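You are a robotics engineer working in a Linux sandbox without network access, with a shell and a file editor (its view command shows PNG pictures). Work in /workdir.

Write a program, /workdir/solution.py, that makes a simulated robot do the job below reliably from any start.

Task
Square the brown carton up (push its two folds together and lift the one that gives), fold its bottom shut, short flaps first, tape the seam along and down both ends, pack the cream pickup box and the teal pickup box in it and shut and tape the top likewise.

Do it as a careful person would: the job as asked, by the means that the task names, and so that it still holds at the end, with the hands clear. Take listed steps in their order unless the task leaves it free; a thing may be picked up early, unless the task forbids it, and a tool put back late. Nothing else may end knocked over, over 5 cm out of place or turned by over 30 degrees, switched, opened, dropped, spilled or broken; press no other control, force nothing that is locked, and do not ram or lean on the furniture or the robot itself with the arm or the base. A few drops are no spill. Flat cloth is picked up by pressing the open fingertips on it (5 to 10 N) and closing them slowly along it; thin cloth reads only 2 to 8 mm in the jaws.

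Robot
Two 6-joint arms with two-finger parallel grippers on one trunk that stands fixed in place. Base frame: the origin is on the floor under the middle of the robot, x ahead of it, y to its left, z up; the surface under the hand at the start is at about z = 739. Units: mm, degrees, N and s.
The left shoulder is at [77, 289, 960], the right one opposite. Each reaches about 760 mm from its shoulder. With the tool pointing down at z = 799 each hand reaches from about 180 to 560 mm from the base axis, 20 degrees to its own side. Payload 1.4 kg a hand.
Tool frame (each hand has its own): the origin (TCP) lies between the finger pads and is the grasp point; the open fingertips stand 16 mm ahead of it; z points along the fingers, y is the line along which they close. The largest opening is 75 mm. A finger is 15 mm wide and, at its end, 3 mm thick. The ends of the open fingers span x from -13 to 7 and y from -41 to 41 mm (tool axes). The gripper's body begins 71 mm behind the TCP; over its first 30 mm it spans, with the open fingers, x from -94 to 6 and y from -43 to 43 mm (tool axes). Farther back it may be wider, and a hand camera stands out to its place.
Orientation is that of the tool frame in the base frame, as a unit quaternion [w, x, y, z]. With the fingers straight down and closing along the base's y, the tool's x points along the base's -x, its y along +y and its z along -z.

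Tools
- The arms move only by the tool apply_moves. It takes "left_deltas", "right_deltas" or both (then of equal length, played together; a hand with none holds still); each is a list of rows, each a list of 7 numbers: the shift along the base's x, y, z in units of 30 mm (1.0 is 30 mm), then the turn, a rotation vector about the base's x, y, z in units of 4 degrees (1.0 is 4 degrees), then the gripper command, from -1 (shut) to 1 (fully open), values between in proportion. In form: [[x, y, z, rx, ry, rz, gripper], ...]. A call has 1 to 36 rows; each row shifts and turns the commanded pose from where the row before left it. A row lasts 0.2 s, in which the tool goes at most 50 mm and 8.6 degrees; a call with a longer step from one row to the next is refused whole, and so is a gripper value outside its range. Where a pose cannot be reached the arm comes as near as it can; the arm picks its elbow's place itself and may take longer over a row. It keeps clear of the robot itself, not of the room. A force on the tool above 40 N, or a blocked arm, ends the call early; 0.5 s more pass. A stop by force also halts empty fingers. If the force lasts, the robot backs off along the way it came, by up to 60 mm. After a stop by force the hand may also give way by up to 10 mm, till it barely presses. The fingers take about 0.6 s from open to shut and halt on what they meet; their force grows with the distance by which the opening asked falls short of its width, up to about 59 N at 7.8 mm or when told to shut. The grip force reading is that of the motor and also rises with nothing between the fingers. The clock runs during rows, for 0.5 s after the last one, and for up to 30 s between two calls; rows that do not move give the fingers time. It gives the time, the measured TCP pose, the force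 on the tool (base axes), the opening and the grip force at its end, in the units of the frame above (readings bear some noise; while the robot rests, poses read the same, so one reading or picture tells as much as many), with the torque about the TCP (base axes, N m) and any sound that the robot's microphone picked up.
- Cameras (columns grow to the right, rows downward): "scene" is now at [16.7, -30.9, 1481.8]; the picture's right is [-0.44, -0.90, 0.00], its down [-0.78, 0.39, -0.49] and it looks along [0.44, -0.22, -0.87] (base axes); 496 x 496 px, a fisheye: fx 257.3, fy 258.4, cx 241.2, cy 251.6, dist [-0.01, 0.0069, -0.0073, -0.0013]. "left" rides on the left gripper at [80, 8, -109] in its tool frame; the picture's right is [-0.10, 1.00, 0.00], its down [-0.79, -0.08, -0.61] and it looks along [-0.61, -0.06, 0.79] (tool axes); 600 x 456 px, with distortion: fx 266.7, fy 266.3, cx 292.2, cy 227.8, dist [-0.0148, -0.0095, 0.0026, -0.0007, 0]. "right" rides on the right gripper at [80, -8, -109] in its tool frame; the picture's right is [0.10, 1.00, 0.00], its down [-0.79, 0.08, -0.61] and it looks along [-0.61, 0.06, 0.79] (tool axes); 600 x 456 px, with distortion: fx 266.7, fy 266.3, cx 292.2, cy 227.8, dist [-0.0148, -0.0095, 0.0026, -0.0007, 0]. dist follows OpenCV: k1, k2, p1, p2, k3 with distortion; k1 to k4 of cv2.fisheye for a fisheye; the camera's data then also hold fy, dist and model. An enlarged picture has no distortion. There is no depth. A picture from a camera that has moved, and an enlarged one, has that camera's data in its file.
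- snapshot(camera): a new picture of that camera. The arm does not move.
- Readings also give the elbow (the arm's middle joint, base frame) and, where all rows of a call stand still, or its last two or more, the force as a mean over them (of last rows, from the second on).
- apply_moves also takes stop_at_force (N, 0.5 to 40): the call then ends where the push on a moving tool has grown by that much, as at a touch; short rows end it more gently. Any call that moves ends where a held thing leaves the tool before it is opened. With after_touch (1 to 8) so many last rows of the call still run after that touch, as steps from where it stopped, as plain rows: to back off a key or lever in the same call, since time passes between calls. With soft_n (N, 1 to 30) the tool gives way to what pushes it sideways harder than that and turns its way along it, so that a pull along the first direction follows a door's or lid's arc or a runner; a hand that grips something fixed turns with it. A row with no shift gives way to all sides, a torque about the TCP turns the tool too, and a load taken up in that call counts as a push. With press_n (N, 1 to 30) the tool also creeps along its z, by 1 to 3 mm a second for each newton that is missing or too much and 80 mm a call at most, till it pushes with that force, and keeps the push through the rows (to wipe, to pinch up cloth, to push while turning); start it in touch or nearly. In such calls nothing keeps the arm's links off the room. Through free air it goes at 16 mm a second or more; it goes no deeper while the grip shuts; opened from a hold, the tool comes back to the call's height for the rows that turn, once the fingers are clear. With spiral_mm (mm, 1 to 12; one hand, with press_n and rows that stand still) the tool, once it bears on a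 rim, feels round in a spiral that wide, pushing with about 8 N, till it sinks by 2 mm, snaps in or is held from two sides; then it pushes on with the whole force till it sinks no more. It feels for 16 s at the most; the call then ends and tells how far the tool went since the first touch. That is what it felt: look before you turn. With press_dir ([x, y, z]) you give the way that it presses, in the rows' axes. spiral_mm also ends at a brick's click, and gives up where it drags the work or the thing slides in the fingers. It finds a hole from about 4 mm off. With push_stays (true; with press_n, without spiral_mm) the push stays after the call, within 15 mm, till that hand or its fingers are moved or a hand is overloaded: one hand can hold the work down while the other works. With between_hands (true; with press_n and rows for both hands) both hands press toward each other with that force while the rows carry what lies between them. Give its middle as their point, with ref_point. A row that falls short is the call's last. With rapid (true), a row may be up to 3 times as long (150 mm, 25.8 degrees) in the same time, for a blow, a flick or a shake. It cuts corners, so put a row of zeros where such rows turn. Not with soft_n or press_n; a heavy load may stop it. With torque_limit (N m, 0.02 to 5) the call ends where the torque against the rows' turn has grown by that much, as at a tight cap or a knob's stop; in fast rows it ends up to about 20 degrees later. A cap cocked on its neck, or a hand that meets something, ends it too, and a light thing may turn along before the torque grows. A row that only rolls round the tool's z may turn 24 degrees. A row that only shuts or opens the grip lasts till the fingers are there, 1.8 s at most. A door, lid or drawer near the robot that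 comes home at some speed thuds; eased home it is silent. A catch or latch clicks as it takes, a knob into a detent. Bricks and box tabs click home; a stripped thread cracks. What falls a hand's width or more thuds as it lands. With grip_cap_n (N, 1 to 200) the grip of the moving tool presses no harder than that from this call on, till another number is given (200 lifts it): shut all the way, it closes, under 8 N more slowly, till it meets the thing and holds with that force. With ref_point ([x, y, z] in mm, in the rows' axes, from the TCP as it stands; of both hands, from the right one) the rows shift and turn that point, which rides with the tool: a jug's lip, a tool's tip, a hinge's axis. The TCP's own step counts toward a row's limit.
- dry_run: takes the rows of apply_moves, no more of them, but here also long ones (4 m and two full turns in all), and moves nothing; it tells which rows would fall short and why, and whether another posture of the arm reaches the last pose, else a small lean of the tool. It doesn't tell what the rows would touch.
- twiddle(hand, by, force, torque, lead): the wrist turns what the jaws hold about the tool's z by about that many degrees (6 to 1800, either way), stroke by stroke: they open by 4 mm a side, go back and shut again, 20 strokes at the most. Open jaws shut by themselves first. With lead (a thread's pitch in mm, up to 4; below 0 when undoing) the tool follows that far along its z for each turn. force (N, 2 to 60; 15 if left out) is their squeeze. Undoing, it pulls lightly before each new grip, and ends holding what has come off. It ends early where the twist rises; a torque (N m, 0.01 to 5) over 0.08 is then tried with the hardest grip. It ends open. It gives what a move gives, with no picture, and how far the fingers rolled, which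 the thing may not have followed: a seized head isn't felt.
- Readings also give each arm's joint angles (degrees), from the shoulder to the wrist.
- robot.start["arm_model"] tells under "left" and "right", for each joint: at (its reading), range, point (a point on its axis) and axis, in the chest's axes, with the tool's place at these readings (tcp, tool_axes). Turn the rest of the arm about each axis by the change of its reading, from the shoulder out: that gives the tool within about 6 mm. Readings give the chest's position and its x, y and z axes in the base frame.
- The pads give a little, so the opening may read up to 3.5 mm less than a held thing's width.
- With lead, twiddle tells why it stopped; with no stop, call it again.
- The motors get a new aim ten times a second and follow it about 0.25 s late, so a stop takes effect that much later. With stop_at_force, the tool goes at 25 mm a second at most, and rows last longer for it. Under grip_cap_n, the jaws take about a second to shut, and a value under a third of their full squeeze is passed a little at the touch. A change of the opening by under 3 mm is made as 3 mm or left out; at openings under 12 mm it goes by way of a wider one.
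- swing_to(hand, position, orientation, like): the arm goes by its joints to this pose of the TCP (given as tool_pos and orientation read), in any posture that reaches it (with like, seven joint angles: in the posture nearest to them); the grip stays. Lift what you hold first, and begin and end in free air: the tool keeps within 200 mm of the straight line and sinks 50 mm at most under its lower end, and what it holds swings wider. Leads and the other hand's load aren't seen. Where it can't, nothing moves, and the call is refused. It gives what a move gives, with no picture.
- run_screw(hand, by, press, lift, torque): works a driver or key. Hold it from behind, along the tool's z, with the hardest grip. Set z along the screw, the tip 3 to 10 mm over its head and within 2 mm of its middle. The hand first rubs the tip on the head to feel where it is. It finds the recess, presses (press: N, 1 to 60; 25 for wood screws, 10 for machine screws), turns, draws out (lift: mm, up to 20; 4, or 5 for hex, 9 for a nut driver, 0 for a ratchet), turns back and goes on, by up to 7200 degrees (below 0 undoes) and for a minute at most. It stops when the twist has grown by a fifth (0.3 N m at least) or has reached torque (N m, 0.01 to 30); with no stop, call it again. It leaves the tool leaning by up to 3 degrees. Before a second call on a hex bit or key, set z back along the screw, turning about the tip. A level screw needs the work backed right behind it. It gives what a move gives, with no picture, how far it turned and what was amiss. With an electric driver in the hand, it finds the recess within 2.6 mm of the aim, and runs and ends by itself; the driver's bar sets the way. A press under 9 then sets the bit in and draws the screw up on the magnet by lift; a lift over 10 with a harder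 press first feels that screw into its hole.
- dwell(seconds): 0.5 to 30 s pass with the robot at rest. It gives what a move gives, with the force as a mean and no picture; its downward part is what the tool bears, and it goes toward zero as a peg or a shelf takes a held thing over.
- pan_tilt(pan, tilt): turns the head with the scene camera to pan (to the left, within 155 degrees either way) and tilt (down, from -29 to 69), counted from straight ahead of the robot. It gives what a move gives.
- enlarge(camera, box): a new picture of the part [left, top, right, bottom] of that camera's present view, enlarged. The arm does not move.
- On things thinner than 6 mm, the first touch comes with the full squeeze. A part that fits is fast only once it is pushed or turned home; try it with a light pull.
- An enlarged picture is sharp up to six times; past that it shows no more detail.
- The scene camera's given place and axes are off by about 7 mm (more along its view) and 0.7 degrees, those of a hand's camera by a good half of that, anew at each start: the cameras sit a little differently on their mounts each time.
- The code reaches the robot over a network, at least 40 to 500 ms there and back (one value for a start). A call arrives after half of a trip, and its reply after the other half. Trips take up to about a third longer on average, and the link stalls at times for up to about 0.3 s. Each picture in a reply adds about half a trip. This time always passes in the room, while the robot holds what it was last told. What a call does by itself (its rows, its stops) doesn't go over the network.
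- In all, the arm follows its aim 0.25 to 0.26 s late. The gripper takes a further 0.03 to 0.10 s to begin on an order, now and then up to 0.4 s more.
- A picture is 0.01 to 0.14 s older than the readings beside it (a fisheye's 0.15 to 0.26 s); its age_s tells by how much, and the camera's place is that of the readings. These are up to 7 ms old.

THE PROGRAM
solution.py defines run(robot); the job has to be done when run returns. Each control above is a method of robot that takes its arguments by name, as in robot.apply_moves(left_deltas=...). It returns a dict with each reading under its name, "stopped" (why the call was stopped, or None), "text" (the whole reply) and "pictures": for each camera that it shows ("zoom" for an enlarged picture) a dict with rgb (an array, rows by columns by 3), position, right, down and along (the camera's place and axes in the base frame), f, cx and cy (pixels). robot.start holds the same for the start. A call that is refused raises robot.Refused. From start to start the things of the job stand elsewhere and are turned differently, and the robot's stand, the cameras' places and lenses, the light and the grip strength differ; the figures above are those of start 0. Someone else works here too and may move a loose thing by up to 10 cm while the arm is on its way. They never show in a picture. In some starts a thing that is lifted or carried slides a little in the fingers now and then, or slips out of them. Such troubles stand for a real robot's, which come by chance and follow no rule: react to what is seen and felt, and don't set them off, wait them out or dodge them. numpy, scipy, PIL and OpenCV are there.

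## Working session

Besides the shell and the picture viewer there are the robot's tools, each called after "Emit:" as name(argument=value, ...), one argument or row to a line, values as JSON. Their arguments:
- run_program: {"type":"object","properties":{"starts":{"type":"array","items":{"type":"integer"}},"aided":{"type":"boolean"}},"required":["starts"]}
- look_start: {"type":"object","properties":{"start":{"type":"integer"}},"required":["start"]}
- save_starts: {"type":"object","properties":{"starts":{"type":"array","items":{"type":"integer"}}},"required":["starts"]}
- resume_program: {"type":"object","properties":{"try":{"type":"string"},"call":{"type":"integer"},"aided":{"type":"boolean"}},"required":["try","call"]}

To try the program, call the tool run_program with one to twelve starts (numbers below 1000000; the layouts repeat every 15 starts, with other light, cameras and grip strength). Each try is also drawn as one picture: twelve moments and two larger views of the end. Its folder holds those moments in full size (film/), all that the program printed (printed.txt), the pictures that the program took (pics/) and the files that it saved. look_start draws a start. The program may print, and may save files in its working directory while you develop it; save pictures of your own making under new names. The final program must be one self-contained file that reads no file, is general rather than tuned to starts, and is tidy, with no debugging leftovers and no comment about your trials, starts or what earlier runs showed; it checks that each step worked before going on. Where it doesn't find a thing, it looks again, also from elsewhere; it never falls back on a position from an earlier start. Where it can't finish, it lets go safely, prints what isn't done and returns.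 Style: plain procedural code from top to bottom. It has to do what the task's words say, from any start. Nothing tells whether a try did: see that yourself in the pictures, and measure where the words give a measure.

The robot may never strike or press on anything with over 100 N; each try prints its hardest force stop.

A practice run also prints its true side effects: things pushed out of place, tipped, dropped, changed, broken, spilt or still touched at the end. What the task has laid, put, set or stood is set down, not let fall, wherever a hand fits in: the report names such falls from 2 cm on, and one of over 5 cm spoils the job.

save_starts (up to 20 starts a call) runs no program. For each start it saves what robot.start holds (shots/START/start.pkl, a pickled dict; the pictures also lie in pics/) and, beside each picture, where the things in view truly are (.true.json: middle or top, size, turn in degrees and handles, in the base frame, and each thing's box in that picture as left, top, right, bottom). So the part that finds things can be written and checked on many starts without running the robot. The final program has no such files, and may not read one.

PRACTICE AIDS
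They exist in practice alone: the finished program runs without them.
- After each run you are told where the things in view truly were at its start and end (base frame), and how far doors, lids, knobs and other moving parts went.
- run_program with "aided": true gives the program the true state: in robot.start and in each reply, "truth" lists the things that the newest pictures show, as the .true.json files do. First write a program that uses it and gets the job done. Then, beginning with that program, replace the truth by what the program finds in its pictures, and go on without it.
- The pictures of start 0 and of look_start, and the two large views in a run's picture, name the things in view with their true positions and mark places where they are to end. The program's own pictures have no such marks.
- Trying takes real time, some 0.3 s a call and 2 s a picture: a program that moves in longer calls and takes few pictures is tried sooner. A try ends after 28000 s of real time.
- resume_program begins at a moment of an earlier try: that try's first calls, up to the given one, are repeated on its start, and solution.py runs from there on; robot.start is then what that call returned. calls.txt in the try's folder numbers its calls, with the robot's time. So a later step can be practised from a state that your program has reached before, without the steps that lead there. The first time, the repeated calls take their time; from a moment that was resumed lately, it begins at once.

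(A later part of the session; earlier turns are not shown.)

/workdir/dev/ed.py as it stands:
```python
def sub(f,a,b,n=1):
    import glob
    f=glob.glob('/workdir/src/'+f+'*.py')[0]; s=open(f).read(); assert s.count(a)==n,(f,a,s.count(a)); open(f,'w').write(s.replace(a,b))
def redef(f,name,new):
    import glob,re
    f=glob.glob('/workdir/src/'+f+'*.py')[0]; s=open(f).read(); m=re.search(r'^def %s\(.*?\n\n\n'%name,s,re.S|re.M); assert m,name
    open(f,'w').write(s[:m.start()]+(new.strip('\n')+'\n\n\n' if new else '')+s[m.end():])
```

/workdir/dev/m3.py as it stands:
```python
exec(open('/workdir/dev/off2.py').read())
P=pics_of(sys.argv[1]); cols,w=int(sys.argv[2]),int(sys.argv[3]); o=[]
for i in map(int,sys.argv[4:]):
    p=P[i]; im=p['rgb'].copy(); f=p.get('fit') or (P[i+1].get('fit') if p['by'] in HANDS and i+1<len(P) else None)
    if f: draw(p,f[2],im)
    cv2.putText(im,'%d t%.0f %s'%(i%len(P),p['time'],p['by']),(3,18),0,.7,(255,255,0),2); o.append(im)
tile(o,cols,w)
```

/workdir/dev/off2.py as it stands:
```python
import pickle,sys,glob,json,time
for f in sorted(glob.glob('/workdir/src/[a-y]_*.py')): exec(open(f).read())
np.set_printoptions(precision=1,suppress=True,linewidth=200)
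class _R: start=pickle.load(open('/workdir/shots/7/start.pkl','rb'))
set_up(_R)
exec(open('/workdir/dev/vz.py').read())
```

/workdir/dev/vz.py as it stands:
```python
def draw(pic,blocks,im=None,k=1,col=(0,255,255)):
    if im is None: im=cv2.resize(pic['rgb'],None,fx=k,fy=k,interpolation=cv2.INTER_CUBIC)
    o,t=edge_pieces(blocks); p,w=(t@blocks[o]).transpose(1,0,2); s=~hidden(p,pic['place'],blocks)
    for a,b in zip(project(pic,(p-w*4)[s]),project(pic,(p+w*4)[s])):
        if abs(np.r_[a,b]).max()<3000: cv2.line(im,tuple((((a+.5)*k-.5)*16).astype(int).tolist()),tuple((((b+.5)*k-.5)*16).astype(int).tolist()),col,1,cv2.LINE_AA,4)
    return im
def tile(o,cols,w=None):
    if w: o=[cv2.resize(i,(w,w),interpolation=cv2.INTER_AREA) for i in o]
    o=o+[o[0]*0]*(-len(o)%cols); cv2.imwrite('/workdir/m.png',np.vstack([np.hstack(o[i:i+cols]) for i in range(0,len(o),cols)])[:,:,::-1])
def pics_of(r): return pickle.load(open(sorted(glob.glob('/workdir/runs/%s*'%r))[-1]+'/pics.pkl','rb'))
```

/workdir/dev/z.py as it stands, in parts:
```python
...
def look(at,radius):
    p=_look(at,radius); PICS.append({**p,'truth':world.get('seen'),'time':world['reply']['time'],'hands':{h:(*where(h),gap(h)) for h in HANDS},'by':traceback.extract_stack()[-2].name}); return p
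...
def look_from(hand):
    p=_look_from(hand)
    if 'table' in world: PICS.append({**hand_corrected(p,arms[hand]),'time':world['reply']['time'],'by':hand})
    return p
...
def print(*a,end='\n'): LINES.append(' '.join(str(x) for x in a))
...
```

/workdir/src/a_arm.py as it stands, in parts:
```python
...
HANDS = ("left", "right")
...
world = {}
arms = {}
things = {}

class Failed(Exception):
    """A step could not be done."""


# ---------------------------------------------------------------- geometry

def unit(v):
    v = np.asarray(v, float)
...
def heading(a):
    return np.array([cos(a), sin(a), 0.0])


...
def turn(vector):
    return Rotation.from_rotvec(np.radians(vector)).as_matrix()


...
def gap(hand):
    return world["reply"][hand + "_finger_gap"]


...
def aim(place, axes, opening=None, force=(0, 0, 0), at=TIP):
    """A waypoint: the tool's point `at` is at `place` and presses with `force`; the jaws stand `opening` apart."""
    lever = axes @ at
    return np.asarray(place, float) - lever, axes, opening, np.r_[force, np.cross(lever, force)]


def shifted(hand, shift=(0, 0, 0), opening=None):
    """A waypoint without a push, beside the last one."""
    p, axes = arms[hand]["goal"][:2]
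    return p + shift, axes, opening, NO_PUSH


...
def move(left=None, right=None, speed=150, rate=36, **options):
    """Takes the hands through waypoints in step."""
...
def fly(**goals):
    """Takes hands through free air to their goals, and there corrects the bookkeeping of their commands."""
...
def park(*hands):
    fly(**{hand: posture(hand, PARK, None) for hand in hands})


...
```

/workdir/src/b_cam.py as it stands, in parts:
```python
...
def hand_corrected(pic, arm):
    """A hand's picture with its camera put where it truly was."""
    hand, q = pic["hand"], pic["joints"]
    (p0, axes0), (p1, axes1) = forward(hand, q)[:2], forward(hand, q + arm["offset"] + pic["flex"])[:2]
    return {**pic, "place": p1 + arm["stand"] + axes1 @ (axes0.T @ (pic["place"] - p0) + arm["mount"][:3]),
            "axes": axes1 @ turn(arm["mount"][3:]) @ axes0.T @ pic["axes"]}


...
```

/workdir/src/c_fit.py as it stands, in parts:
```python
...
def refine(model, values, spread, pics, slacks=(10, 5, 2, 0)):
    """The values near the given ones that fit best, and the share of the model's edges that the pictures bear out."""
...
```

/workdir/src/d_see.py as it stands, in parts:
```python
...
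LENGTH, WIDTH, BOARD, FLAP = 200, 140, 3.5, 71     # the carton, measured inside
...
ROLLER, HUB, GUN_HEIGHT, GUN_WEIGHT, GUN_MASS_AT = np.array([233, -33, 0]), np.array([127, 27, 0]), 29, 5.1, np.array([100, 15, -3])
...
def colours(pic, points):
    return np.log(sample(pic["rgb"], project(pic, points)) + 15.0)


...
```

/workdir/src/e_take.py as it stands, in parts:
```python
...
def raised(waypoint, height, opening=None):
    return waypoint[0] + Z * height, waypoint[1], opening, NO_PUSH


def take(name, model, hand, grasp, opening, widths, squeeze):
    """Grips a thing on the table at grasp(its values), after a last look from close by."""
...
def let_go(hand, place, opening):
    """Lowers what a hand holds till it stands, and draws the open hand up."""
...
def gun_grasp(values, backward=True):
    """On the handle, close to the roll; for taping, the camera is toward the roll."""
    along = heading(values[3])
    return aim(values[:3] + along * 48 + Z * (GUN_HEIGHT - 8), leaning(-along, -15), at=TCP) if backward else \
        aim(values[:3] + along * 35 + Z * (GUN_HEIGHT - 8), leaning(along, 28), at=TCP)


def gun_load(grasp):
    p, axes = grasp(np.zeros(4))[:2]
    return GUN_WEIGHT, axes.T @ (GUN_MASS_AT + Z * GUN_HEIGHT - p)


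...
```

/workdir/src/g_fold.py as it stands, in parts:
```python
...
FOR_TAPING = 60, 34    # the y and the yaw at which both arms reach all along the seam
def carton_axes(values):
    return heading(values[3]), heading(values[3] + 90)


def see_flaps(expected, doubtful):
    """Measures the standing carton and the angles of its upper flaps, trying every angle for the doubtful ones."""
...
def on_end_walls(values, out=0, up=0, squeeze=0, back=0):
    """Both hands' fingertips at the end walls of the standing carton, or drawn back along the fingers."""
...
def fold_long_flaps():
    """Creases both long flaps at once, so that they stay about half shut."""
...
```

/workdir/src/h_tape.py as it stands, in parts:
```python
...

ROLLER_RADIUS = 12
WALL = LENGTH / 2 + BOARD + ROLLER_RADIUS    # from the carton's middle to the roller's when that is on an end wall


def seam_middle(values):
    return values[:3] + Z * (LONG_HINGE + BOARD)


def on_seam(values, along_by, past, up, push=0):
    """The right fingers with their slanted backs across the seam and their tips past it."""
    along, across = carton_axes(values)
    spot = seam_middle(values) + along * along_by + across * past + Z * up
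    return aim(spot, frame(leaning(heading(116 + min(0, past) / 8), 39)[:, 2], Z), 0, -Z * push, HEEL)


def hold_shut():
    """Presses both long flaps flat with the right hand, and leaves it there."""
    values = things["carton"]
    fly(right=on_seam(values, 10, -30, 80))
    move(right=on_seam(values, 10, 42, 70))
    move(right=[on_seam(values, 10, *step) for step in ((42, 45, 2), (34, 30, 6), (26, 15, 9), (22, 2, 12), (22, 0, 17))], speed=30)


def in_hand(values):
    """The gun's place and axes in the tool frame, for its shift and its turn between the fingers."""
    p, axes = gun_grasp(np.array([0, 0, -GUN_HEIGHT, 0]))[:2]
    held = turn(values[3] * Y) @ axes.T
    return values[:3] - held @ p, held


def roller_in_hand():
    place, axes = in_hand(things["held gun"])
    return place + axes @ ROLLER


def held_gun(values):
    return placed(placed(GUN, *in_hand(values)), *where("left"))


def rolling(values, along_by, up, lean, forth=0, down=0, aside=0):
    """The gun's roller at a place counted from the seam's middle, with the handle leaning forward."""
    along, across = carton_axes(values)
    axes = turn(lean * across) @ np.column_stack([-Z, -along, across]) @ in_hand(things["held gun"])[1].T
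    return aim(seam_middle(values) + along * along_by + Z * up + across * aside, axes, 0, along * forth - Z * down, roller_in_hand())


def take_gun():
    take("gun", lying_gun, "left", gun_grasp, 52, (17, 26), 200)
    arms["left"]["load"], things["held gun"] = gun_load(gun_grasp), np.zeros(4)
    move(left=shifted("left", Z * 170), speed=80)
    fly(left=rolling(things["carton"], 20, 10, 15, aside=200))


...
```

Emit:
resume_program(
  try="059_start12",
  call=211,
  aided=true,
)

```text
start 12: the program ran to its end; ended at 517 s after 82 calls; force stops 0; side effects: none; picture: runs/061_start12/film.png
truly, at the start (base frame, mm): brown carton middle [443.0, 45.0, 736.0], turned -7.0 degrees; cream pickup box middle [455.0, -342.0, 752.0], turned -180.0 degrees; brown carton inside top [438.0, 6.0, 808.0], turned -7.0 degrees; teal pickup box middle [573.0, -234.0, 752.0], turned 100.0 degrees; brown carton left wall middle [413.0, 49.0, 743.0], turned to 2.0 degrees (shut 90.0, open 0.0); brown carton left top flap middle [423.0, 125.0, 743.0], turned to 0.0 degrees (shut 90.0, open 0.0); brown carton front top flap middle [453.0, 126.0, 736.0], turned to 0.0 degrees (shut 90.0, open 0.0); brown carton left bottom flap middle [404.0, -28.0, 743.0], turned to 0.0 degrees (shut 90.0, open 0.0); brown carton front bottom flap middle [433.0, -36.0, 736.0], turned to 0.0 degrees (shut 90.0, open 0.0); brown carton back wall middle [582.0, 28.0, 745.0], turned to 178.0 degrees (shut 90.0, open 0.0); brown carton back top flap middle [592.0, 108.0, 745.0], turned to 0.0 degrees (shut 90.0, open 0.0); brown carton back bottom flap middle [572.0, -53.0, 745.0], turned to 0.0 degrees (shut 90.0, open 0.0); red tape gun middle [519.0, 301.0,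 764.0], turned -1.0 degrees; brown carton right bottom flap middle [602.0, -53.0, 739.0], turned to -0.0 degrees (shut 90.0, open 0.0); green jack plug middle [592.0, -498.0, 777.0], turned -92.0 degrees; yellow jack plug middle [590.0, -558.0, 777.0], turned -92.0 degrees
truly, at the end (base frame, mm): brown carton middle [357.0, 110.0, 851.0], turned -149.0 degrees; cream pickup box middle [455.0, -342.0, 752.0], turned -180.0 degrees; brown carton inside top [394.0, 49.0, 891.0], turned -149.0 degrees; teal pickup box middle [584.0, -251.0, 752.0], turned 101.0 degrees; brown carton front bottom flap middle [375.0, 80.0, 896.0], turned to 90.8 degrees (shut 90.0, open 0.0); brown carton left bottom flap middle [452.0, 83.0, 890.0], turned to 95.3 degrees (shut 90.0, open 0.0); brown carton left wall middle [482.0, 102.0, 851.0], turned to 90.6 degrees (shut 90.0, open 0.0); red tape gun middle [565.0, 357.0, 764.0], turned -46.0 degrees; green jack plug middle [592.0, -498.0, 777.0], turned -92.0 degrees; brown carton front top flap middle [356.0, 110.0, 770.0], turned to -0.6 degrees (shut 90.0, open 0.0); brown carton back bottom flap middle [414.0, 19.0, 897.0], turned to 90.3 degrees (shut 90.0, open 0.0); brown carton right bottom flap middle [337.0, 15.0, 888.0], turned to 97.5 degrees (shut 90.0, open 0.0); brown carton left top flap middle [481.0, 101.0, 774.0], turned to 1.3 degrees (shut 90.0, open 0.0); yellow jack plug middle [590.0, -558.0, 777.0], turned -92.0 degrees; brown carton back wall middle [432.0, -12.0, 851.0], turned to 89.4 degrees (shut 90.0, open 0.0); brown carton right wall middle [307.0, -4.0, 851.0], turned to 90.6 degrees (shut 90.0, open 0.0)
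truly, parts that move: brown carton left wall turns from 90 (shut) to 0 (open) degrees: 2 at the start, 2 to 92.6 on the way, 90.6 at the end; brown carton left top flap turns from 90 (shut) to 0 (open) degrees: 0 at the start, 0 to 1.3 on the way, 1.3 at the end; brown carton front top flap turns from 90 (shut) to 0 (open) degrees: 0 at the start, -1.5 to 1.3 on the way, -0.6 at the end; brown carton left bottom flap turns from 90 (shut) to 0 (open) degrees: 0 at the start, 0 to 95.6 on the way, 95.3 at the end; brown carton front bottom flap turns from 90 (shut) to 0 (open) degrees: 0 at the start, 0 to 90.8 on the way, 90.8 at the end; brown carton back wall turns from 90 (shut) to 0 (open) degrees: 178 at the start, 87.4 to 178 on the way, 89.4 at the end; brown carton back top flap turns from 90 (shut) to 0 (open) degrees: 0 at the start, 0 to 4.3 on the way, 1.9 at the end; brown carton back bottom flap turns from 90 (shut) to 0 (open) degrees: 0 at the start, 0 to 90.4 on the way, 90.3 at the end
```

```bash
cd /workdir/dev; cut -c1-150 ../runs/061*/lines.txt | tail -n +5
```

```text
t418 #4 standing_ 392 56 845 31 91 94 92 87 82 3 -0 -1 0 0.42 bbf=85 btf=4 fbf=91 lbf=94 lw=91 rbf=94
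t418 #5 standing_ 392 56 845 31 91 93 93 87 83 3 -0 -1 0 0.44 bbf=85 btf=4 fbf=91 lbf=94 lw=91 rbf=94
t424 #6 lying_gun 486 414 723 -48 0.54 
7 (-134, -50, 0) [-135.   -5.  -46.] [ 0.  0. -1.]   T  bbf=85 btf=4 fbf=91 lbf=94 lw=91 rbf=94 C [360 116 851] yaw -149.0 tilt 90
  !! heard: rip
8 (-116, -50, 0, 2) [-114.   -6.  -47.] [2. 1. 1.]   T  bbf=85 btf=4 fbf=91 lbf=94 lw=91 rbf=94 C [360 116 851] yaw -149.0 tilt 90
9 (-116, -50, 0, 6.5) [-114.   -5.  -47.] [6. 1. 1.]   T  bbf=85 btf=4 fbf=91 lbf=94 lw=91 rbf=94 C [360 116 851] yaw -149.0 tilt 90
  !! heard: rip
10 (-116, -35, 0, 6.5) [-114.   -3.  -34.] [6. 1. 0.]   T  bbf=85 btf=4 fbf=91 lbf=94 lw=91 rbf=94 C [360 116 851] yaw -149.0 tilt 90
11 (-116, -25, 0, 6) [-113.   -3.  -23.] [6. 1. 0.]   T  bbf=85 btf=4 fbf=91 lbf=94 lw=91 rbf=94 C [360 116 851] yaw -149.0 tilt 90
12 (-116, -15, 0, 2.5) [-113.   -5.  -11.] [2. 1. 0.]   T  bbf=85 btf=4 fbf=91 lbf=94 lw=91 rbf=94 C [360 116 851] yaw -149.0 tilt 90
13 (-116, -5, 0, 1.5) [-110.   -6.   -0.] [1. 2. 1.]   T  bbf=85 btf=4 fbf=91 lbf=94 lw=91 rbf=94 C [360 116 851] yaw -149.0 tilt 90
14 (-100, 16, 0, 0) [-99.  -6.  22.] [ 0.  0. -1.]   T  bbf=85 btf=4 fbf=91 lbf=94 rbf=94 C [360 116 851] yaw -149.0 tilt 90
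15 (-85, 16, 0) [-85.  -4.  18.] [ 0.  1. -0.]   T  bbf=85 btf=4 fbf=91 lbf=94 rbf=94 C [360 116 851] yaw -149.0 tilt 90
  !! heard: rip
16 (-85, 13, 0, 0, 9) [-86.   1.  11.] [ 0. -0. -9.]   T  bbf=90 btf=4 fbf=91 lbf=94 rbf=96 C [360 116 851] yaw -149.0 tilt 90
  !! heard: rip
17 (-60, 12, 5, 0, 9) [-76.  -1.  11.] [ 1.  1. -9.]   T  bbf=90 btf=4 fbf=91 lbf=96 rbf=98 C [360 116 851] yaw -149.0 tilt 90
  !! heard: rip, rip
18 (0, 11, 20, 0, 9) [-10.   3.   9.] [ 0. -0. -9.]   T  bbf=90 fbf=91 lbf=96 lw=91 rbf=98 C [359 117 851] yaw -149.0 tilt 90
  !! heard: rip, rip, rip
19 (88, 10, 40, 0, 8) [85.  2.  7.] [ 0. -1. -6.]   T  bbf=90 fbf=91 lbf=95 lw=91 rbf=98 C [359 117 851] yaw -149.0 tilt 90
20 (92, 12, 46) [93.  3. 14.] [ 0. -2.  2.]   T  bbf=90 fbf=91 lbf=95 lw=91 rbf=98 C [359 118 851] yaw -149.0 tilt 90
21 (135, 10, 48) [137.   2.  14.] [ 1. -2.  2.]   T  bbf=90 fbf=91 lbf=95 lw=91 rbf=98 C [359 118 851] yaw -149.0 tilt 90
22 (130, -35, 50) [134.   2. -31.] [ 0. -2.  2.]   T  bbf=90 fbf=91 lbf=95 lw=91 rbf=98 C [359 118 851] yaw -149.0 tilt 90
  !! heard: rip
23 (116, -38, 50, -2) [118.   4. -41.] [-2. -3.  2.]   T  bbf=90 fbf=91 lbf=95 lw=91 rbf=98 C [359 118 851] yaw -149.0 tilt 90
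24 (116, -38, 50, -6.5) [117.   6. -39.] [-5. -6.  5.]   T  bbf=90 fbf=91 lbf=95 lw=91 rbf=98 C [359 118 851] yaw -149.0 tilt 90
25 (116, -55, 50, -6.5) [117.   2. -46.] [-6. -3.  1.]   T  bbf=90 fbf=91 lbf=95 lw=91 rbf=98 C [359 118 851] yaw -150.0 tilt 90
  !! heard: rip
26 (116, -55, 50) [122.   3. -54.] [ 0. -3.  2.]   T  bbf=90 fbf=91 lbf=95 lw=91 rbf=98 C [359 118 851] yaw -150.0 tilt 90
27 (125, -75, 40) [124.   0. -74.] [ 0. -1.  2.]   T  bbf=90 fbf=91 lbf=95 lw=91 rbf=98 C [359 118 851] yaw -150.0 tilt 90
28 (135, -100, 30) [149.  -2. -95.] [-1. -1. -0.]   T  bbf=90 fbf=91 lbf=95 lw=91 rbf=98 C [359 118 851] yaw -150.0 tilt 90
  !! heard: snap
29 (150, 40, 30) [154.  -0.  43.] [-0. -0.  0.]   T  bbf=90 fbf=91 lbf=95 lw=91 rbf=98 C [359 118 851] yaw -150.0 tilt 90
  T  bbf=90 fbf=91 lbf=95 lw=91 rbf=98 C [357 110 851] yaw -149.0 tilt 90
```

```bash
cd /workdir/dev; python3 m3.py 061 4 390 7 14 17 19 23 26 28 29 -2 -1
```

```text
(no output)
```

View /workdir/m.png

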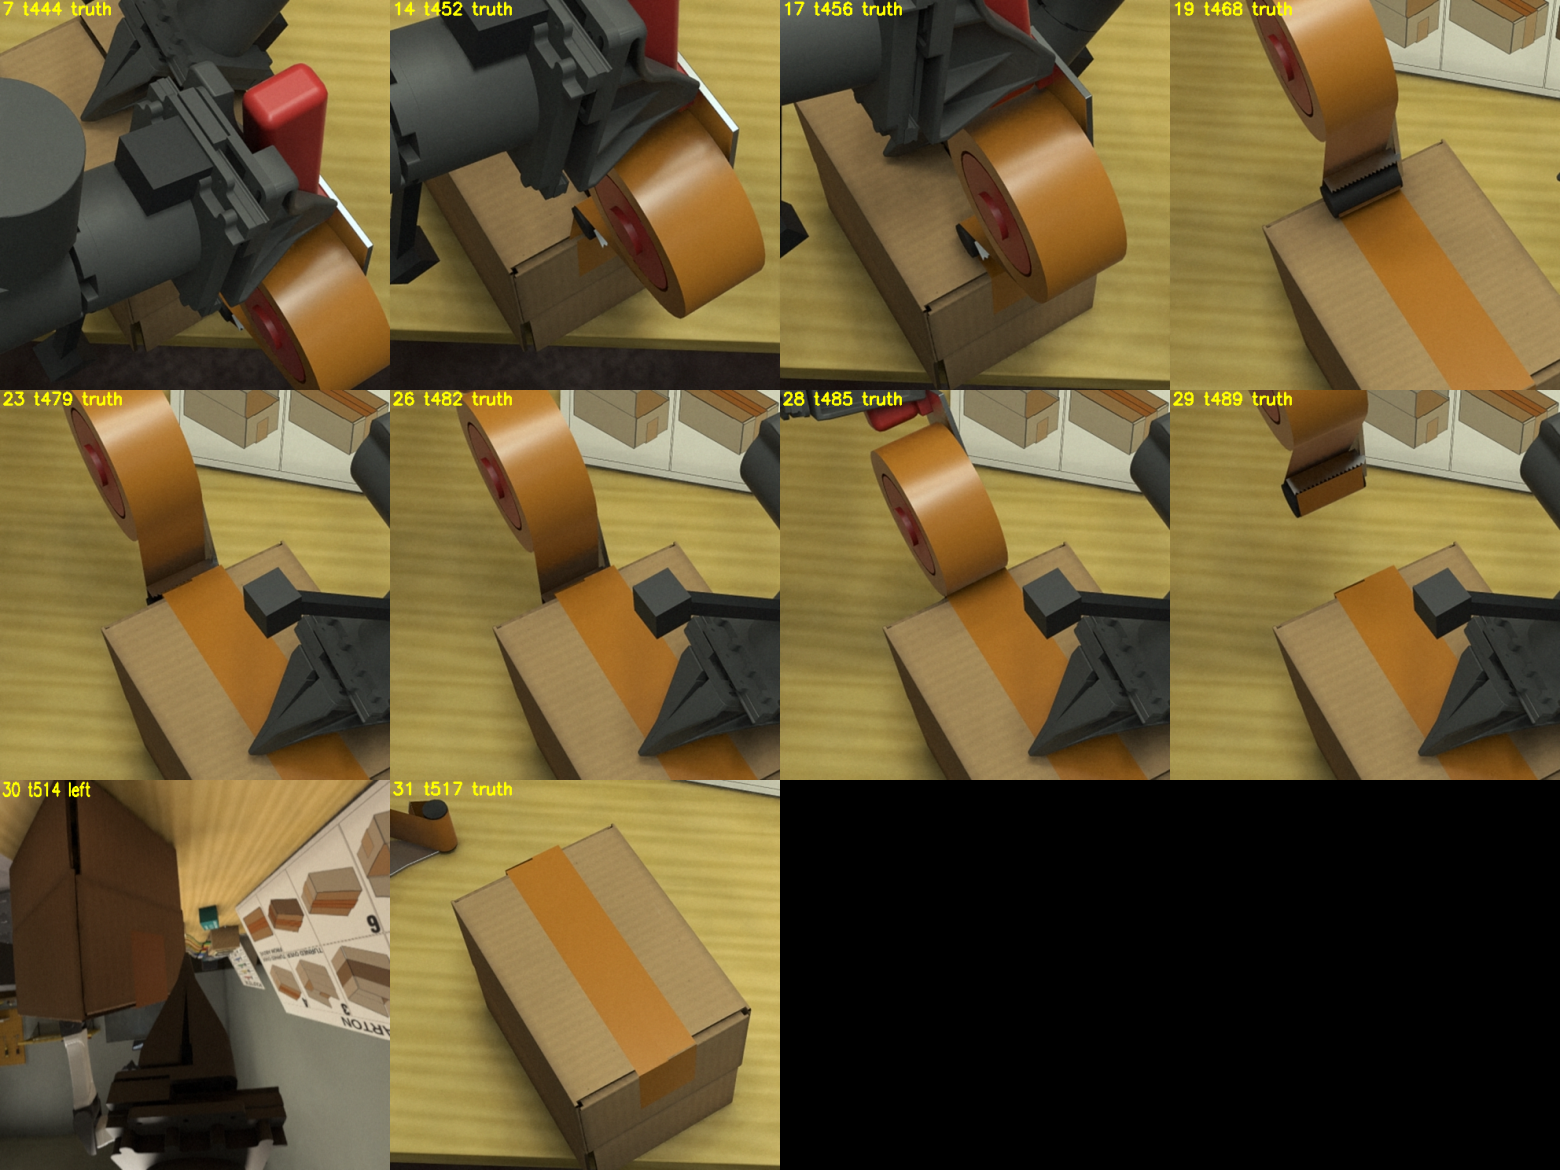

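```bash
cd /workdir/dev
cat ../src/c_fit.py; sed -n 1,75p ../src/b_cam.py; cat vz.py
```

```text
# ---------------------------------------------------------------- fitting models to the edges in pictures
# A model maps a vector of values to blocks. A block is its middle and its three half sides.

def block(middle, axes, size):
    return np.vstack([middle, axes.T * np.array(size)[:, None] / 2])


def edge_pieces(blocks):
    """Cuts the blocks' edges into pieces. Returns the block of each, and its middle and direction in that block's terms."""
    owners, terms = [], []
    for i, sides in enumerate(norm(blocks[:, 1:])):
        for k in np.nonzero(sides > 4)[0]:
            count = 1 + int(sides[k] / 12)
            for along, u, v in itertools.product((np.arange(count) * 2 + 1) / count - 1, (-1, 1), (-1, 1)):
                owners.append(i)
                terms.append([[1, *np.roll([along, u, v], k)], [0, *np.eye(3)[k] / sides[k]]])
    return np.array(owners), np.array(terms)


def hidden(points, eye, blocks):
    scaled = blocks[:, 1:] / (norm(blocks[:, 1:]) * (norm(blocks[:, 1:]) - 0.15))[..., None]
    start = np.einsum("pbi,bki->pbk", points[:, None] - blocks[:, 0], scaled)
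    way = np.einsum("pi,bki->pbk", eye - points, scaled) + 1e-9
    enter, leave = ((-np.sign(way) - start) / way).max(2), ((np.sign(way) - start) / way).min(2)
    return ((leave > enter) & (leave > 0)).any(1)


def edge_maps(pic, slack):
    """For 16 directions, how surely a straight edge passes within `slack` pixels of each pixel."""
    maps = pic.setdefault("edges", {})
    if 0 not in maps:
        mix = np.array([[0.33, 0.33, 0.33], [1.5, -1.5, 0], [0, 1.2, -1.2]], np.float32)
        colour = cv2.GaussianBlur(np.log(pic["rgb"].astype(np.float32) + 15) @ mix.T, (0, 0), 0.8)
        dx, dy = (cv2.Sobel(colour, -1, i, 1 - i, scale=1 / 8) for i in (1, 0))
        y, x = np.mgrid[-8:9, -8:9]
        maps[0] = np.zeros((16, *colour.shape[:2]), np.uint8)
        for k, a in enumerate(np.arange(16) * 11.25):
            c, s = float(cos(a)), float(sin(a))
            line = np.maximum(0, 1 - abs(y * c - x * s)) * (np.hypot(x, y) < 8.5)
            strength = norm(cv2.filter2D(dy * c - dx * s, -1, line / line.sum()))
            clutter = cv2.blur(norm(dx * c + dy * s), (5, 5))
            maps[0][k, 2:-2, 2:-2] = 255 * (strength / (cv2.dilate(strength, np.ones((3, 3))) + 0.004 + 0.5 * clutter))[2:-2, 2:-2] ** 3
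    if slack not in maps:
        maps[slack] = np.array([cv2.blur(cv2.dilate(m, np.ones((slack | 1,) * 2)), (slack | 1,) * 2) for m in maps[0]])
    return maps[slack]


def ratings(model, values, changes, pics, slack):
    """The evidence for the model after each of many small changes of its values; edges may lie `slack` mm off."""
    blocks, free = model(values), np.nonzero(changes.any(0))[0]
    owners, terms = edge_pieces(blocks)
    points, ways = (terms @ blocks[owners]).transpose(1, 0, 2)
    nudged = np.array([points + ways] + [(terms[:, :1] @ model(values + np.eye(len(values))[k])[owners])[:, 0] for k in free])
    total, count = np.zeros(len(changes)), 0
    for pic in pics:
        at, size = project(pic, points), np.array(pic["rgb"].shape[1::-1])
        shown = ~hidden(points, pic["place"], np.array([*blocks, *pic["arms"]])) & ((at > 0) & (at < size)).all(1)
        if not shown.any():
            continue
        shifts = project(pic, nudged[:, shown]) - at[shown]
        direction = np.round(np.arctan2(shifts[0, :, 1], shifts[0, :, 0]) * 16 / np.pi).astype(int) % 16
        pixels = np.clip(at[shown] + 0.5 + np.tensordot(changes[:, free], shifts[1:], 1), 0, size - 1).astype(int)
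        maps = edge_maps(pic, int(slack * pic["focal"][0] / norm(blocks[0, 0] - pic["place"])) // 2 * 2)
        total += maps[direction, pixels[..., 1], pixels[..., 0]].sum(1) / 255
        count += shown.sum()
    return total, max(count, 1)


def refine(model, values, spread, pics, slacks=(10, 5, 2, 0)):
    """The values near the given ones that fit best, and the share of the model's edges that the pictures bear out."""
    values, spread, dice = np.array(values, float), np.array(spread, float), np.random.default_rng(0)
    drift, width = np.zeros(len(values)), np.eye(len(values))
    for slack in np.repeat(slacks, 4):
        trials = dice.multivariate_normal(np.zeros(len(values)), width, 1000) * np.resize([1, 1, 0.5, 2.5], (1000, 1))
        evidence, count = ratings(model, values + drift * spread, trials * spread, pics, slack)
        best = trials[np.argsort(0.15 * norm((drift + trials)[:, spread > 0]) ** 2 - evidence)[:30]]
        drift, width = drift + best.mean(0), 0.3 * width + 0.7 * best.T @ best / len(best)
    return values + drift * spread, evidence.max() / count


def search(model, values, reach, yaws, pics, step=6):
    """The best place within reach and the best of the yaws, for a model whose values begin with x, y, z and yaw."""
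    changes = np.zeros((len(np.arange(-reach, reach, step)) ** 2, len(values)))
    changes[:, :2] = list(itertools.product(np.arange(-reach, reach, step), repeat=2))
    found = []
    for yaw in yaws:
        turned = np.r_[values[:3], yaw, values[4:]]
        evidence, count = ratings(model, turned, changes, pics, 1.6 * step)
        found.append((evidence.max() / count, turned + changes[evidence.argmax()]))
    return max(found, key=lambda pair: pair[0])[1]


def corners(blocks):
    return np.vstack(np.array([(1, *signs) for signs in itertools.product((-1, 1), repeat=3)]) @ blocks)


def outline(pic, points, border):
    """The part of a picture that points span, with a border in mm."""
    mask = cv2.fillConvexPoly(np.ones(pic["rgb"].shape[:2], np.uint8), cv2.convexHull(project(pic, points).astype(np.int32)), 0)
    return cv2.distanceTransform(mask, cv2.DIST_L2, 5) <= border * pic["focal"][0] / ((points[0] - pic["place"]) @ pic["axes"][:, 2])


def without(pic, *known):
    """The picture without the edges of known things."""
    return {**pic, "edges": {0: edge_maps(pic, 0) * ~np.any([outline(pic, corners(blocks), 3) for blocks in known], 0)}}


def from_above(at, radius, hand=None):
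    """A picture from the head or a hand of what lies within a radius of a place, turned as if it looked straight down."""
    pic = hand_corrected(look_from(hand), arms[hand]) if hand else look(at, 1.1 * radius)
    corner, step = np.asarray(at, float) + [radius, radius, 0], radius / 280
    pixels = np.clip(project(pic, sheet(corner, -Y * step, -X * step, 560, 560)), 0, np.array(pic["rgb"].shape[1::-1]) - 1)
    ahead, left, up = (corner - pic["place"]) / step
    return {"rgb": sample(pic["rgb"], pixels), "place": pic["place"], "axes": np.column_stack([-Y, -X, -Z]),
            "focal": np.array([-up, -up]), "middle": np.array([left, ahead]), "model": None, "arms": pic["arms"]}


# ---------------------------------------------------------------- cameras

def picture(reply):
    """The one picture of a reply, with its camera as given."""
    given = next(iter(reply["pictures"].values()))
    u, _, v = np.linalg.svd(np.column_stack([given["right"], given["down"], given["along"]]))
    return {"rgb": np.ascontiguousarray(given["rgb"]), "place": np.array(given["position"], float), "axes": u @ v,
            "focal": np.array([given["f"], given.get("fy", given["f"])]), "middle": np.array([given["cx"], given["cy"]]),
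            "model": given.get("model"), "dist": given.get("dist"), "arms": arm_blocks()}


def project(pic, points):
    local = (points - pic["place"]) @ pic["axes"]
    x, y, z = local[..., 0], local[..., 1], local[..., 2]
    if pic["model"] == "fisheye":
        r = np.hypot(x, y) + 1e-9
        angle = np.arctan2(r, z)
        scale = angle * np.polyval([*pic["dist"][::-1], 1], angle ** 2) / r
        x, y = x * scale, y * scale
    else:
        x, y = x / np.maximum(z, 1e-3), y / np.maximum(z, 1e-3)
        if pic["model"] == "radial":
            k1, k2, p1, p2, k3 = pic["dist"]
            r2 = np.minimum(x * x + y * y, 3)
            scale = np.polyval([k3, k2, k1, 1], r2)
            x, y = x * scale + 2 * p1 * x * y + p2 * (r2 + 2 * x * x), y * scale + p1 * (r2 + 2 * y * y) + 2 * p2 * x * y
    return np.stack([x, y], -1) * pic["focal"] + pic["middle"]


def sample(image, pixels):
    pixels = pixels.astype(np.float32)
    return cv2.remap(image, pixels[..., 0], pixels[..., 1], cv2.INTER_LINEAR)


def sheet(corner, across, down, width, height):
    """A grid of points on a plane."""
    return corner + np.arange(width)[None, :, None] * across + np.arange(height)[:, None, None] * down


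def head_corrected(pic, error):
    return {**pic, "place": pic["place"] + error[:3], "axes": turn(error[3:]) @ pic["axes"]}


def hand_corrected(pic, arm):
    """A hand's picture with its camera put where it truly was."""
    hand, q = pic["hand"], pic["joints"]
    (p0, axes0), (p1, axes1) = forward(hand, q)[:2], forward(hand, q + arm["offset"] + pic["flex"])[:2]
    return {**pic, "place": p1 + arm["stand"] + axes1 @ (axes0.T @ (pic["place"] - p0) + arm["mount"][:3]),
            "axes": axes1 @ turn(arm["mount"][3:]) @ axes0.T @ pic["axes"]}


def look(at, radius):
    """An enlarged picture from the head of what lies within a radius of a place."""
    wide = world["wide"]
    half = np.degrees(np.arctan(radius / norm(at - wide["place"]))) * np.radians(wide["focal"][0])
    middle = np.clip(project(wide, np.array(at, float)), half, wide["rgb"].shape[0] - half - 1)
    box = np.r_[middle - half, middle + half].astype(int).tolist()
    return head_corrected(picture(world["robot"].enlarge(camera="scene", box=box)), world["head error"])


def look_from(hand):
    """A picture from a hand, with its camera as read."""
    q = inverse(hand, *reading(hand))[0]
    bent = flex(torques(hand, q, NO_PUSH)[0] - strain(hand)) - [0.16 * arms[hand]["lag"][0] / STICTION[0], 0, 0, 0, 0, 0]
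    return {**picture(world["robot"].snapshot(camera=hand)), "hand": hand, "joints": q, "flex": bent}


# ---------------------------------------------------------------- calibration

def features(pic, plane):
    """Upright SIFT features of a picture laid on a plane: their places on it, their pixels and their descriptors."""
    pixels = project(pic, sheet(*plane))
    grey = cv2.cvtColor(pic["rgb"], cv2.COLOR_RGB2GRAY)
    free = np.full(grey.shape, 255, np.uint8)
    if "hand" in pic:
def draw(pic,blocks,im=None,k=1,col=(0,255,255)):
    if im is None: im=cv2.resize(pic['rgb'],None,fx=k,fy=k,interpolation=cv2.INTER_CUBIC)
    o,t=edge_pieces(blocks); p,w=(t@blocks[o]).transpose(1,0,2); s=~hidden(p,pic['place'],blocks)
    for a,b in zip(project(pic,(p-w*4)[s]),project(pic,(p+w*4)[s])):
        if abs(np.r_[a,b]).max()<3000: cv2.line(im,tuple((((a+.5)*k-.5)*16).astype(int).tolist()),tuple((((b+.5)*k-.5)*16).astype(int).tolist()),col,1,cv2.LINE_AA,4)
    return im
def tile(o,cols,w=None):
    if w: o=[cv2.resize(i,(w,w),interpolation=cv2.INTER_AREA) for i in o]
    o=o+[o[0]*0]*(-len(o)%cols); cv2.imwrite('/workdir/m.png',np.vstack([np.hstack(o[i:i+cols]) for i in range(0,len(o),cols)])[:,:,::-1])
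def pics_of(r): return pickle.load(open(sorted(glob.glob('/workdir/runs/%s*'%r))[-1]+'/pics.pkl','rb'))
```

```bash
cd /workdir/dev; cat > q2.py <<'E'
exec(open('/workdir/dev/off2.py').read())
o=[]
for r,ids in(('061',(13,14,19)),('059',(8,9))):
  P=pics_of(r)
  for i in ids:
    p=P[i]; where=lambda h,at=None: p['hands'][h][:2]
    for v0 in([0,0,0,0],[8,0,5,4],[-8,0,-5,-4],[0,0,0,7]):
        v,s=refine(held_gun,np.array(v0,float),[8,3,6,4],[p]); things['held gun']=v; a=roller_in_hand(); things['held gun']=np.zeros(4); b=roller_in_hand(); things['held gun']=np.array(v0,float)
        A=in_hand(np.zeros(4))[1].T
        print(r,i,A@(roller_in_hand()-b),v,'%.2f'%s,A@(a-b))
        if not any(v0): o.append(draw(p,held_gun(v)))
tile(o,3,500)
E
python3 q2.py
```

```text
061 13 [0. 0. 0.] [ 5.5 -0.9 -1.  -1.7] 0.42 [ 5.2  0.9 -3.1]
061 13 [ 8.   0.  10.1] [10.9  0.2  2.2 -1.5] 0.44 [11.3 -0.2 -4. ]
061 13 [ -8.9   0.  -10.2] [ 1.3 -2.1 -3.7 -2.1] 0.41 [ 0.4  2.1 -2.8]
061 13 [-2.4  0.  22.5] [11.5  0.3  2.4 -1.5] 0.45 [11.9 -0.3 -4.2]
061 14 [0. 0. 0.] [ 9.3 -0.4  1.1 -1.5] 0.45 [ 9.4  0.4 -3.6]
061 14 [ 8.   0.  10.1] [14.1  1.4  3.9 -1.4] 0.46 [14.8 -1.4 -4.5]
061 14 [ -8.9   0.  -10.2] [ 7.3 -1.2 -0.  -1.5] 0.46 [ 7.2  1.2 -3. ]
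061 14 [-2.4  0.  22.5] [ 8.5 -0.9  0.8 -1.4] 0.44 [ 8.5  0.9 -3.3]
061 19 [0. 0. 0.] [1.2 0.9 1.6 0.9] 0.39 [ 1.5 -0.9  1.5]
061 19 [ 8.   0.  10.1] [1.3 2.  1.8 0.8] 0.40 [ 1.6 -2.   1.3]
061 19 [ -8.9   0.  -10.2] [1.4 2.1 1.8 0.8] 0.40 [ 1.7 -2.1  1.3]
061 19 [-2.4  0.  22.5] [ 1.8  0.9 -1.  -0.9] 0.46 [ 1.6 -0.9 -1.7]
059 8 [0. 0. 0.] [-0.7 -1.5 -7.7 -1.9] 0.52 [-2.5  1.5  1. ]
059 8 [ 8.   0.  10.1] [11.1  0.6  0.5 -1.3] 0.50 [11.  -0.6 -1.8]
059 8 [ -8.9   0.  -10.2] [ 0.  -1.2 -7.2 -1.9] 0.52 [-1.6  1.2  0.9]
059 8 [-2.4  0.  22.5] [-0.6 -1.1 -7.5 -1.8] 0.51 [-2.4  1.1  1.3]
059 9 [0. 0. 0.] [ 5.5 -1.7 -3.9 -1.5] 0.57 [4.4 1.7 0.4]
059 9 [ 8.   0.  10.1] [12.1 -0.2 -0.1 -1.3] 0.53 [11.8  0.2 -0.9]
059 9 [ -8.9   0.  -10.2] [ 1.3 -2.3 -6.3 -1.5] 0.57 [-0.2  2.3  1.4]
059 9 [-2.4  0.  22.5] [ 6.4 -1.4 -3.4 -1.5] 0.57 [5.5 1.4 0.2]
```

View /workdir/m.png

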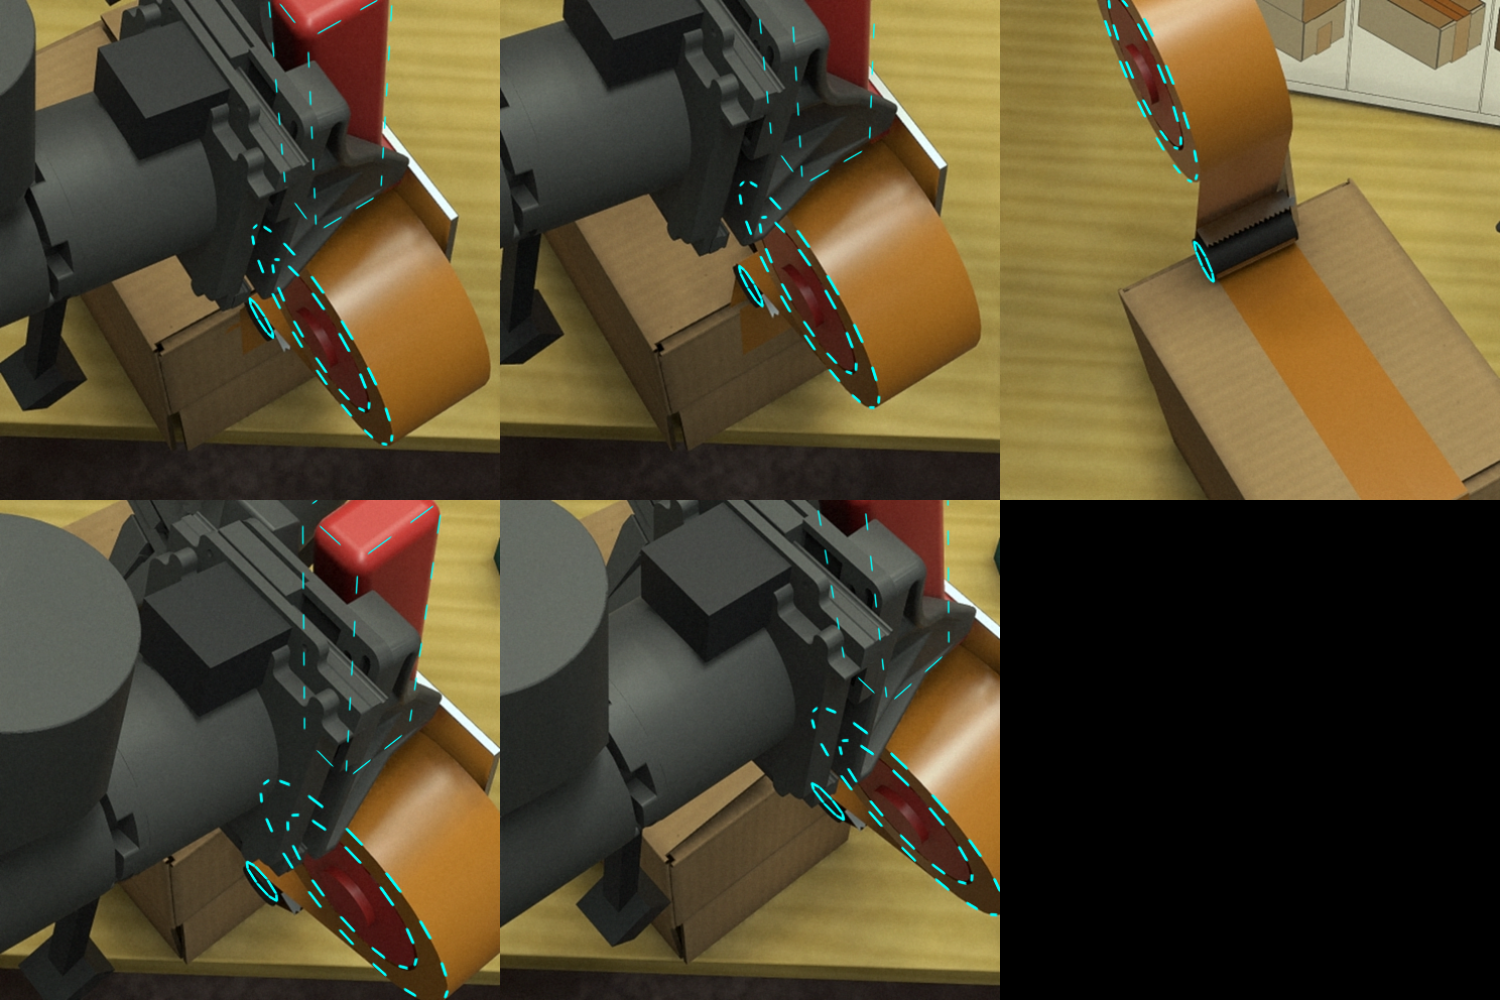

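```bash
cd /workdir/dev; python3 - <<'E'
s=open('/workdir/src/h_tape.py').read()
s=s[:s.index('def take_gun')].replace('''ROLLER_RADIUS = 12
WALL = LENGTH / 2 + BOARD + ROLLER_RADIUS    # from the carton's middle to the roller's when that is on an end wall
''','''# Steps of the gun's roller: along the seam, above it, the handle's lean, the push along the seam, the push downward.
UP_THE_NEAR_END = [(-134, -54, 0), (-116, -54, 0, 2), (-116, -54, 0, 6.5), (-116, -25, 0, 6), (-116, -15, 0, 2.5), (-116, -5, 0, 1.5),
                   (-100, 16, 0), (-85, 16, 0), (-85, 13, 0, 0, 9), (-55, 12, 5, 0, 9)]
ALONG_THE_SEAM = [(0, 11, 20, 0, 9), (88, 10, 40, 0, 8), (90, 13, 42)]
DOWN_THE_FAR_END = [(135, 11, 48), (130, -32, 50), (116, -32, 50, -2), (116, -32, 50, -6.5), (116, -62, 50, -6.5), (116, -66, 46, -3)]
CUTTING_OFF = [(122, -68, 33, -3), (140, -66, 33), (155, 50, 30)]
''')
s+='''def see_gun():
    """Measures how the gun sits in the fingers."""
    if gap("left") < 12:
        raise Slipped("the tape gun slipped out of the fingers")
    pics = [hand_corrected(look_from("left"), arms["left"]), look(held_gun(things["held gun"])[:, 0].mean(0), 150)]
    starts = [things["held gun"] + [slide, 0, 0, 0] for slide in (0, 15, 30)]
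    things["held gun"], _ = max((refine(held_gun, start, [6, 2, 5, 4], pics) for start in starts), key=lambda fit: fit[1])
    place, axes = in_hand(things["held gun"])
    arms["left"]["load"] = GUN_WEIGHT, place + axes @ GUN_MASS_AT


def take_gun():
    take("gun", lying_gun, "left", gun_grasp, 52, (17, 26), 200)
    arms["left"]["load"], things["held gun"] = gun_load(gun_grasp), np.zeros(4)
    move(left=shifted("left", Z * 170), speed=80)
    fly(left=rolling(things["carton"], 20, 10, 15, aside=200))


def put_gun_down():
    fly(left=raised(gun_grasp(things["gun"]), 170))
    see_gun()
    place, axes = in_hand(things["held gun"])
    let_go("left", aim(things["gun"][:3] + Z * GUN_HEIGHT, turn(things["gun"][3] * Z) @ axes.T, at=place), 52)


def lay_tape():
    """Rolls one strip up the near end, along the seam and down the far end, while the right hand steadies the carton."""
    values = things["carton"]
    move(left=[rolling(values, -40, 45, 12, aside=130), rolling(values, -105, 35, 5, aside=45), rolling(values, -132, 20, 0, aside=20)])
    see_gun()
    move(left=[rolling(values, *step) for step in UP_THE_NEAR_END], speed=40)
    move(right=[on_seam(values, 10, 22, 15), on_seam(values, 0, -120, 30)], speed=80)
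    move(left=[rolling(values, *step) for step in ALONG_THE_SEAM], speed=40)
    see_gun()
    move(right=[on_seam(values, -45, 22, 30), on_seam(values, -45, 22, 0), on_seam(values, -45, 22, 0, 17)], speed=80)
    move(left=[rolling(values, *step) for step in DOWN_THE_FAR_END], speed=40)
    for step in CUTTING_OFF:
        move(left=rolling(values, *step), speed=40)
    move(right=[on_seam(values, -45, 22, 0), on_seam(values, -45, 22, 60)], speed=80)


def tape_seen(pic, spots):
    """Whether both halves of the strip are there at all these spots of its middle line: they are more orange than the card."""
    across = carton_axes(things["carton"])[1]
    shades = colours(pic, np.array(spots)[:, None] + np.outer(np.r_[-54:-36:2, -17:-8, 9:18, 38:56:2], across)) @ [1, 0, -1]
    right_card, right, left, left_card = np.median(shades.reshape(-1, 4, 9), 2).T
    print((right - right_card).round(2).tolist(), (left - left_card).round(2).tolist())
    return min((right - right_card).min(), (left - left_card).min()) > 0.12


def seam_taped():
    """Looks at the seam and the near end from the head, and at the far end from the left hand."""
    park(*HANDS)
    flaps = see_flaps([93, 93, 89, 89], (7, 8))
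    values = things["carton"]
    middle, along = seam_middle(values), heading(values[3])
    near, far = ([middle + side * along * (LENGTH / 2 + BOARD) - Z * down for down in (18, 38)] for side in (-1, 1))
    if flaps[2:].min() < 80 or not tape_seen(look(middle, 150), near + [middle + along * by for by in range(-90, 91, 15)]):
        return False
    fly(left=on_end_walls(values, 50, 20)[0])
    found = tape_seen(hand_corrected(look_from("left"), arms["left"]), far)
    park("left")
    return found


def shut_and_tape():
    """Folds the long flaps down over the short ones and tapes them."""
    for _ in range(4):
        fold_long_flaps()
        hold_shut()
        if see_flaps([93, 93, 88, 85], ())[2:].min() > 72:
            take_gun()
            lay_tape()
            park("right")
            put_gun_down()
        else:
            move(right=shifted("right", Z * 80))
        if seam_taped():
            world["taped ends"] += 1
            return
    raise Failed("the seam could not be taped")


'''
open('/workdir/src/h_tape.py','w').write(s)
from ed import *
sub('a','''class Failed(Exception):
    """A step could not be done."""
''','''class Failed(Exception):
    """A step could not be done."""


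class Slipped(Failed):
    """A thing has left the fingers."""
''')
E
cat ../src/f_square.py | sed -n '/^def leg_height/,$p'; grep -n "4[12][0-9]\.[0-9] s" ../runs/061*/calls.txt | head
```

```text
def leg_height():
    """How high the middle of the standing carton's walls is."""
    return LONG_HINGE + (BOARD / 2 if world["taped ends"] else FLAP)


def raise_near_end(values, place):
    """Takes the lying carton by the upper flap at its near end and stands it on its far end."""
    _, _, along, across, _ = lying_frame(values)
    edge, axes = values[:3] + across * leg_height(), frame(turn(30 * Z) @ across, along)
    way = place - edge - across * (WIDTH / 2 + BOARD)

    def on_flap(angle, opening, shift=0):
        rim = edge + turn(-angle * along) @ (Z * 145 - across * (leg_height() + LONG_HINGE + FLAP))
        held = turn(-max(angle, 35) * along)
        return aim(rim + held @ (across * 22 + Z * opening / 2) + shift, held @ axes, opening, at=TCP)

    fly(right=on_flap(0, 75, along * 100 - across * 40 + Z * 50))
    if carton_moved(lying_carton):
        return
    move(right=[on_flap(0, 75, along * 20 - across * 45 - Z * 12), on_flap(0, 75, -Z * 12)])
    move(right=[on_flap(*step) for step in ((5, 75), (15, 65), (25, 45), (32, 25), (35, 0), (35, 0), (35, 0))], speed=80)
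    move(right=[on_flap(35 + 55 * s, 0, way * s + Z * 14) for s in np.linspace(0, 1, 8)])
    move(right=on_flap(90, 0, way - Z * 3), speed=40)
    move(right=[shifted("right", opening=36)] * 3 + [shifted("right", -arms["right"]["goal"][1][:, 2] * 45)])


def stand_up(y):
    """Stands the lying carton on its far end, at y in the middle of the table."""
    place = on_table([world["middle"], y])
    for _ in range(4):
        lying = things["carton"]
        raise_near_end(lying, place)
        if recognise([(lying_carton, lying), (standing_carton, np.r_[place + Z * leg_height(), lying[3] + 180, 90, open_flaps()])]):
            return
    raise Failed("the carton could not be stood up")


222:222 412.7 s apply_moves
223:223 413.8 s apply_moves
224:224 417.6 s apply_moves
225:225 417.6 s enlarge
226:226 418.9 s enlarge
227:227 423.9 s apply_moves
228:228 424.0 s snapshot
229:229 426.2 s apply_moves
230:230 427.6 s apply_moves
```

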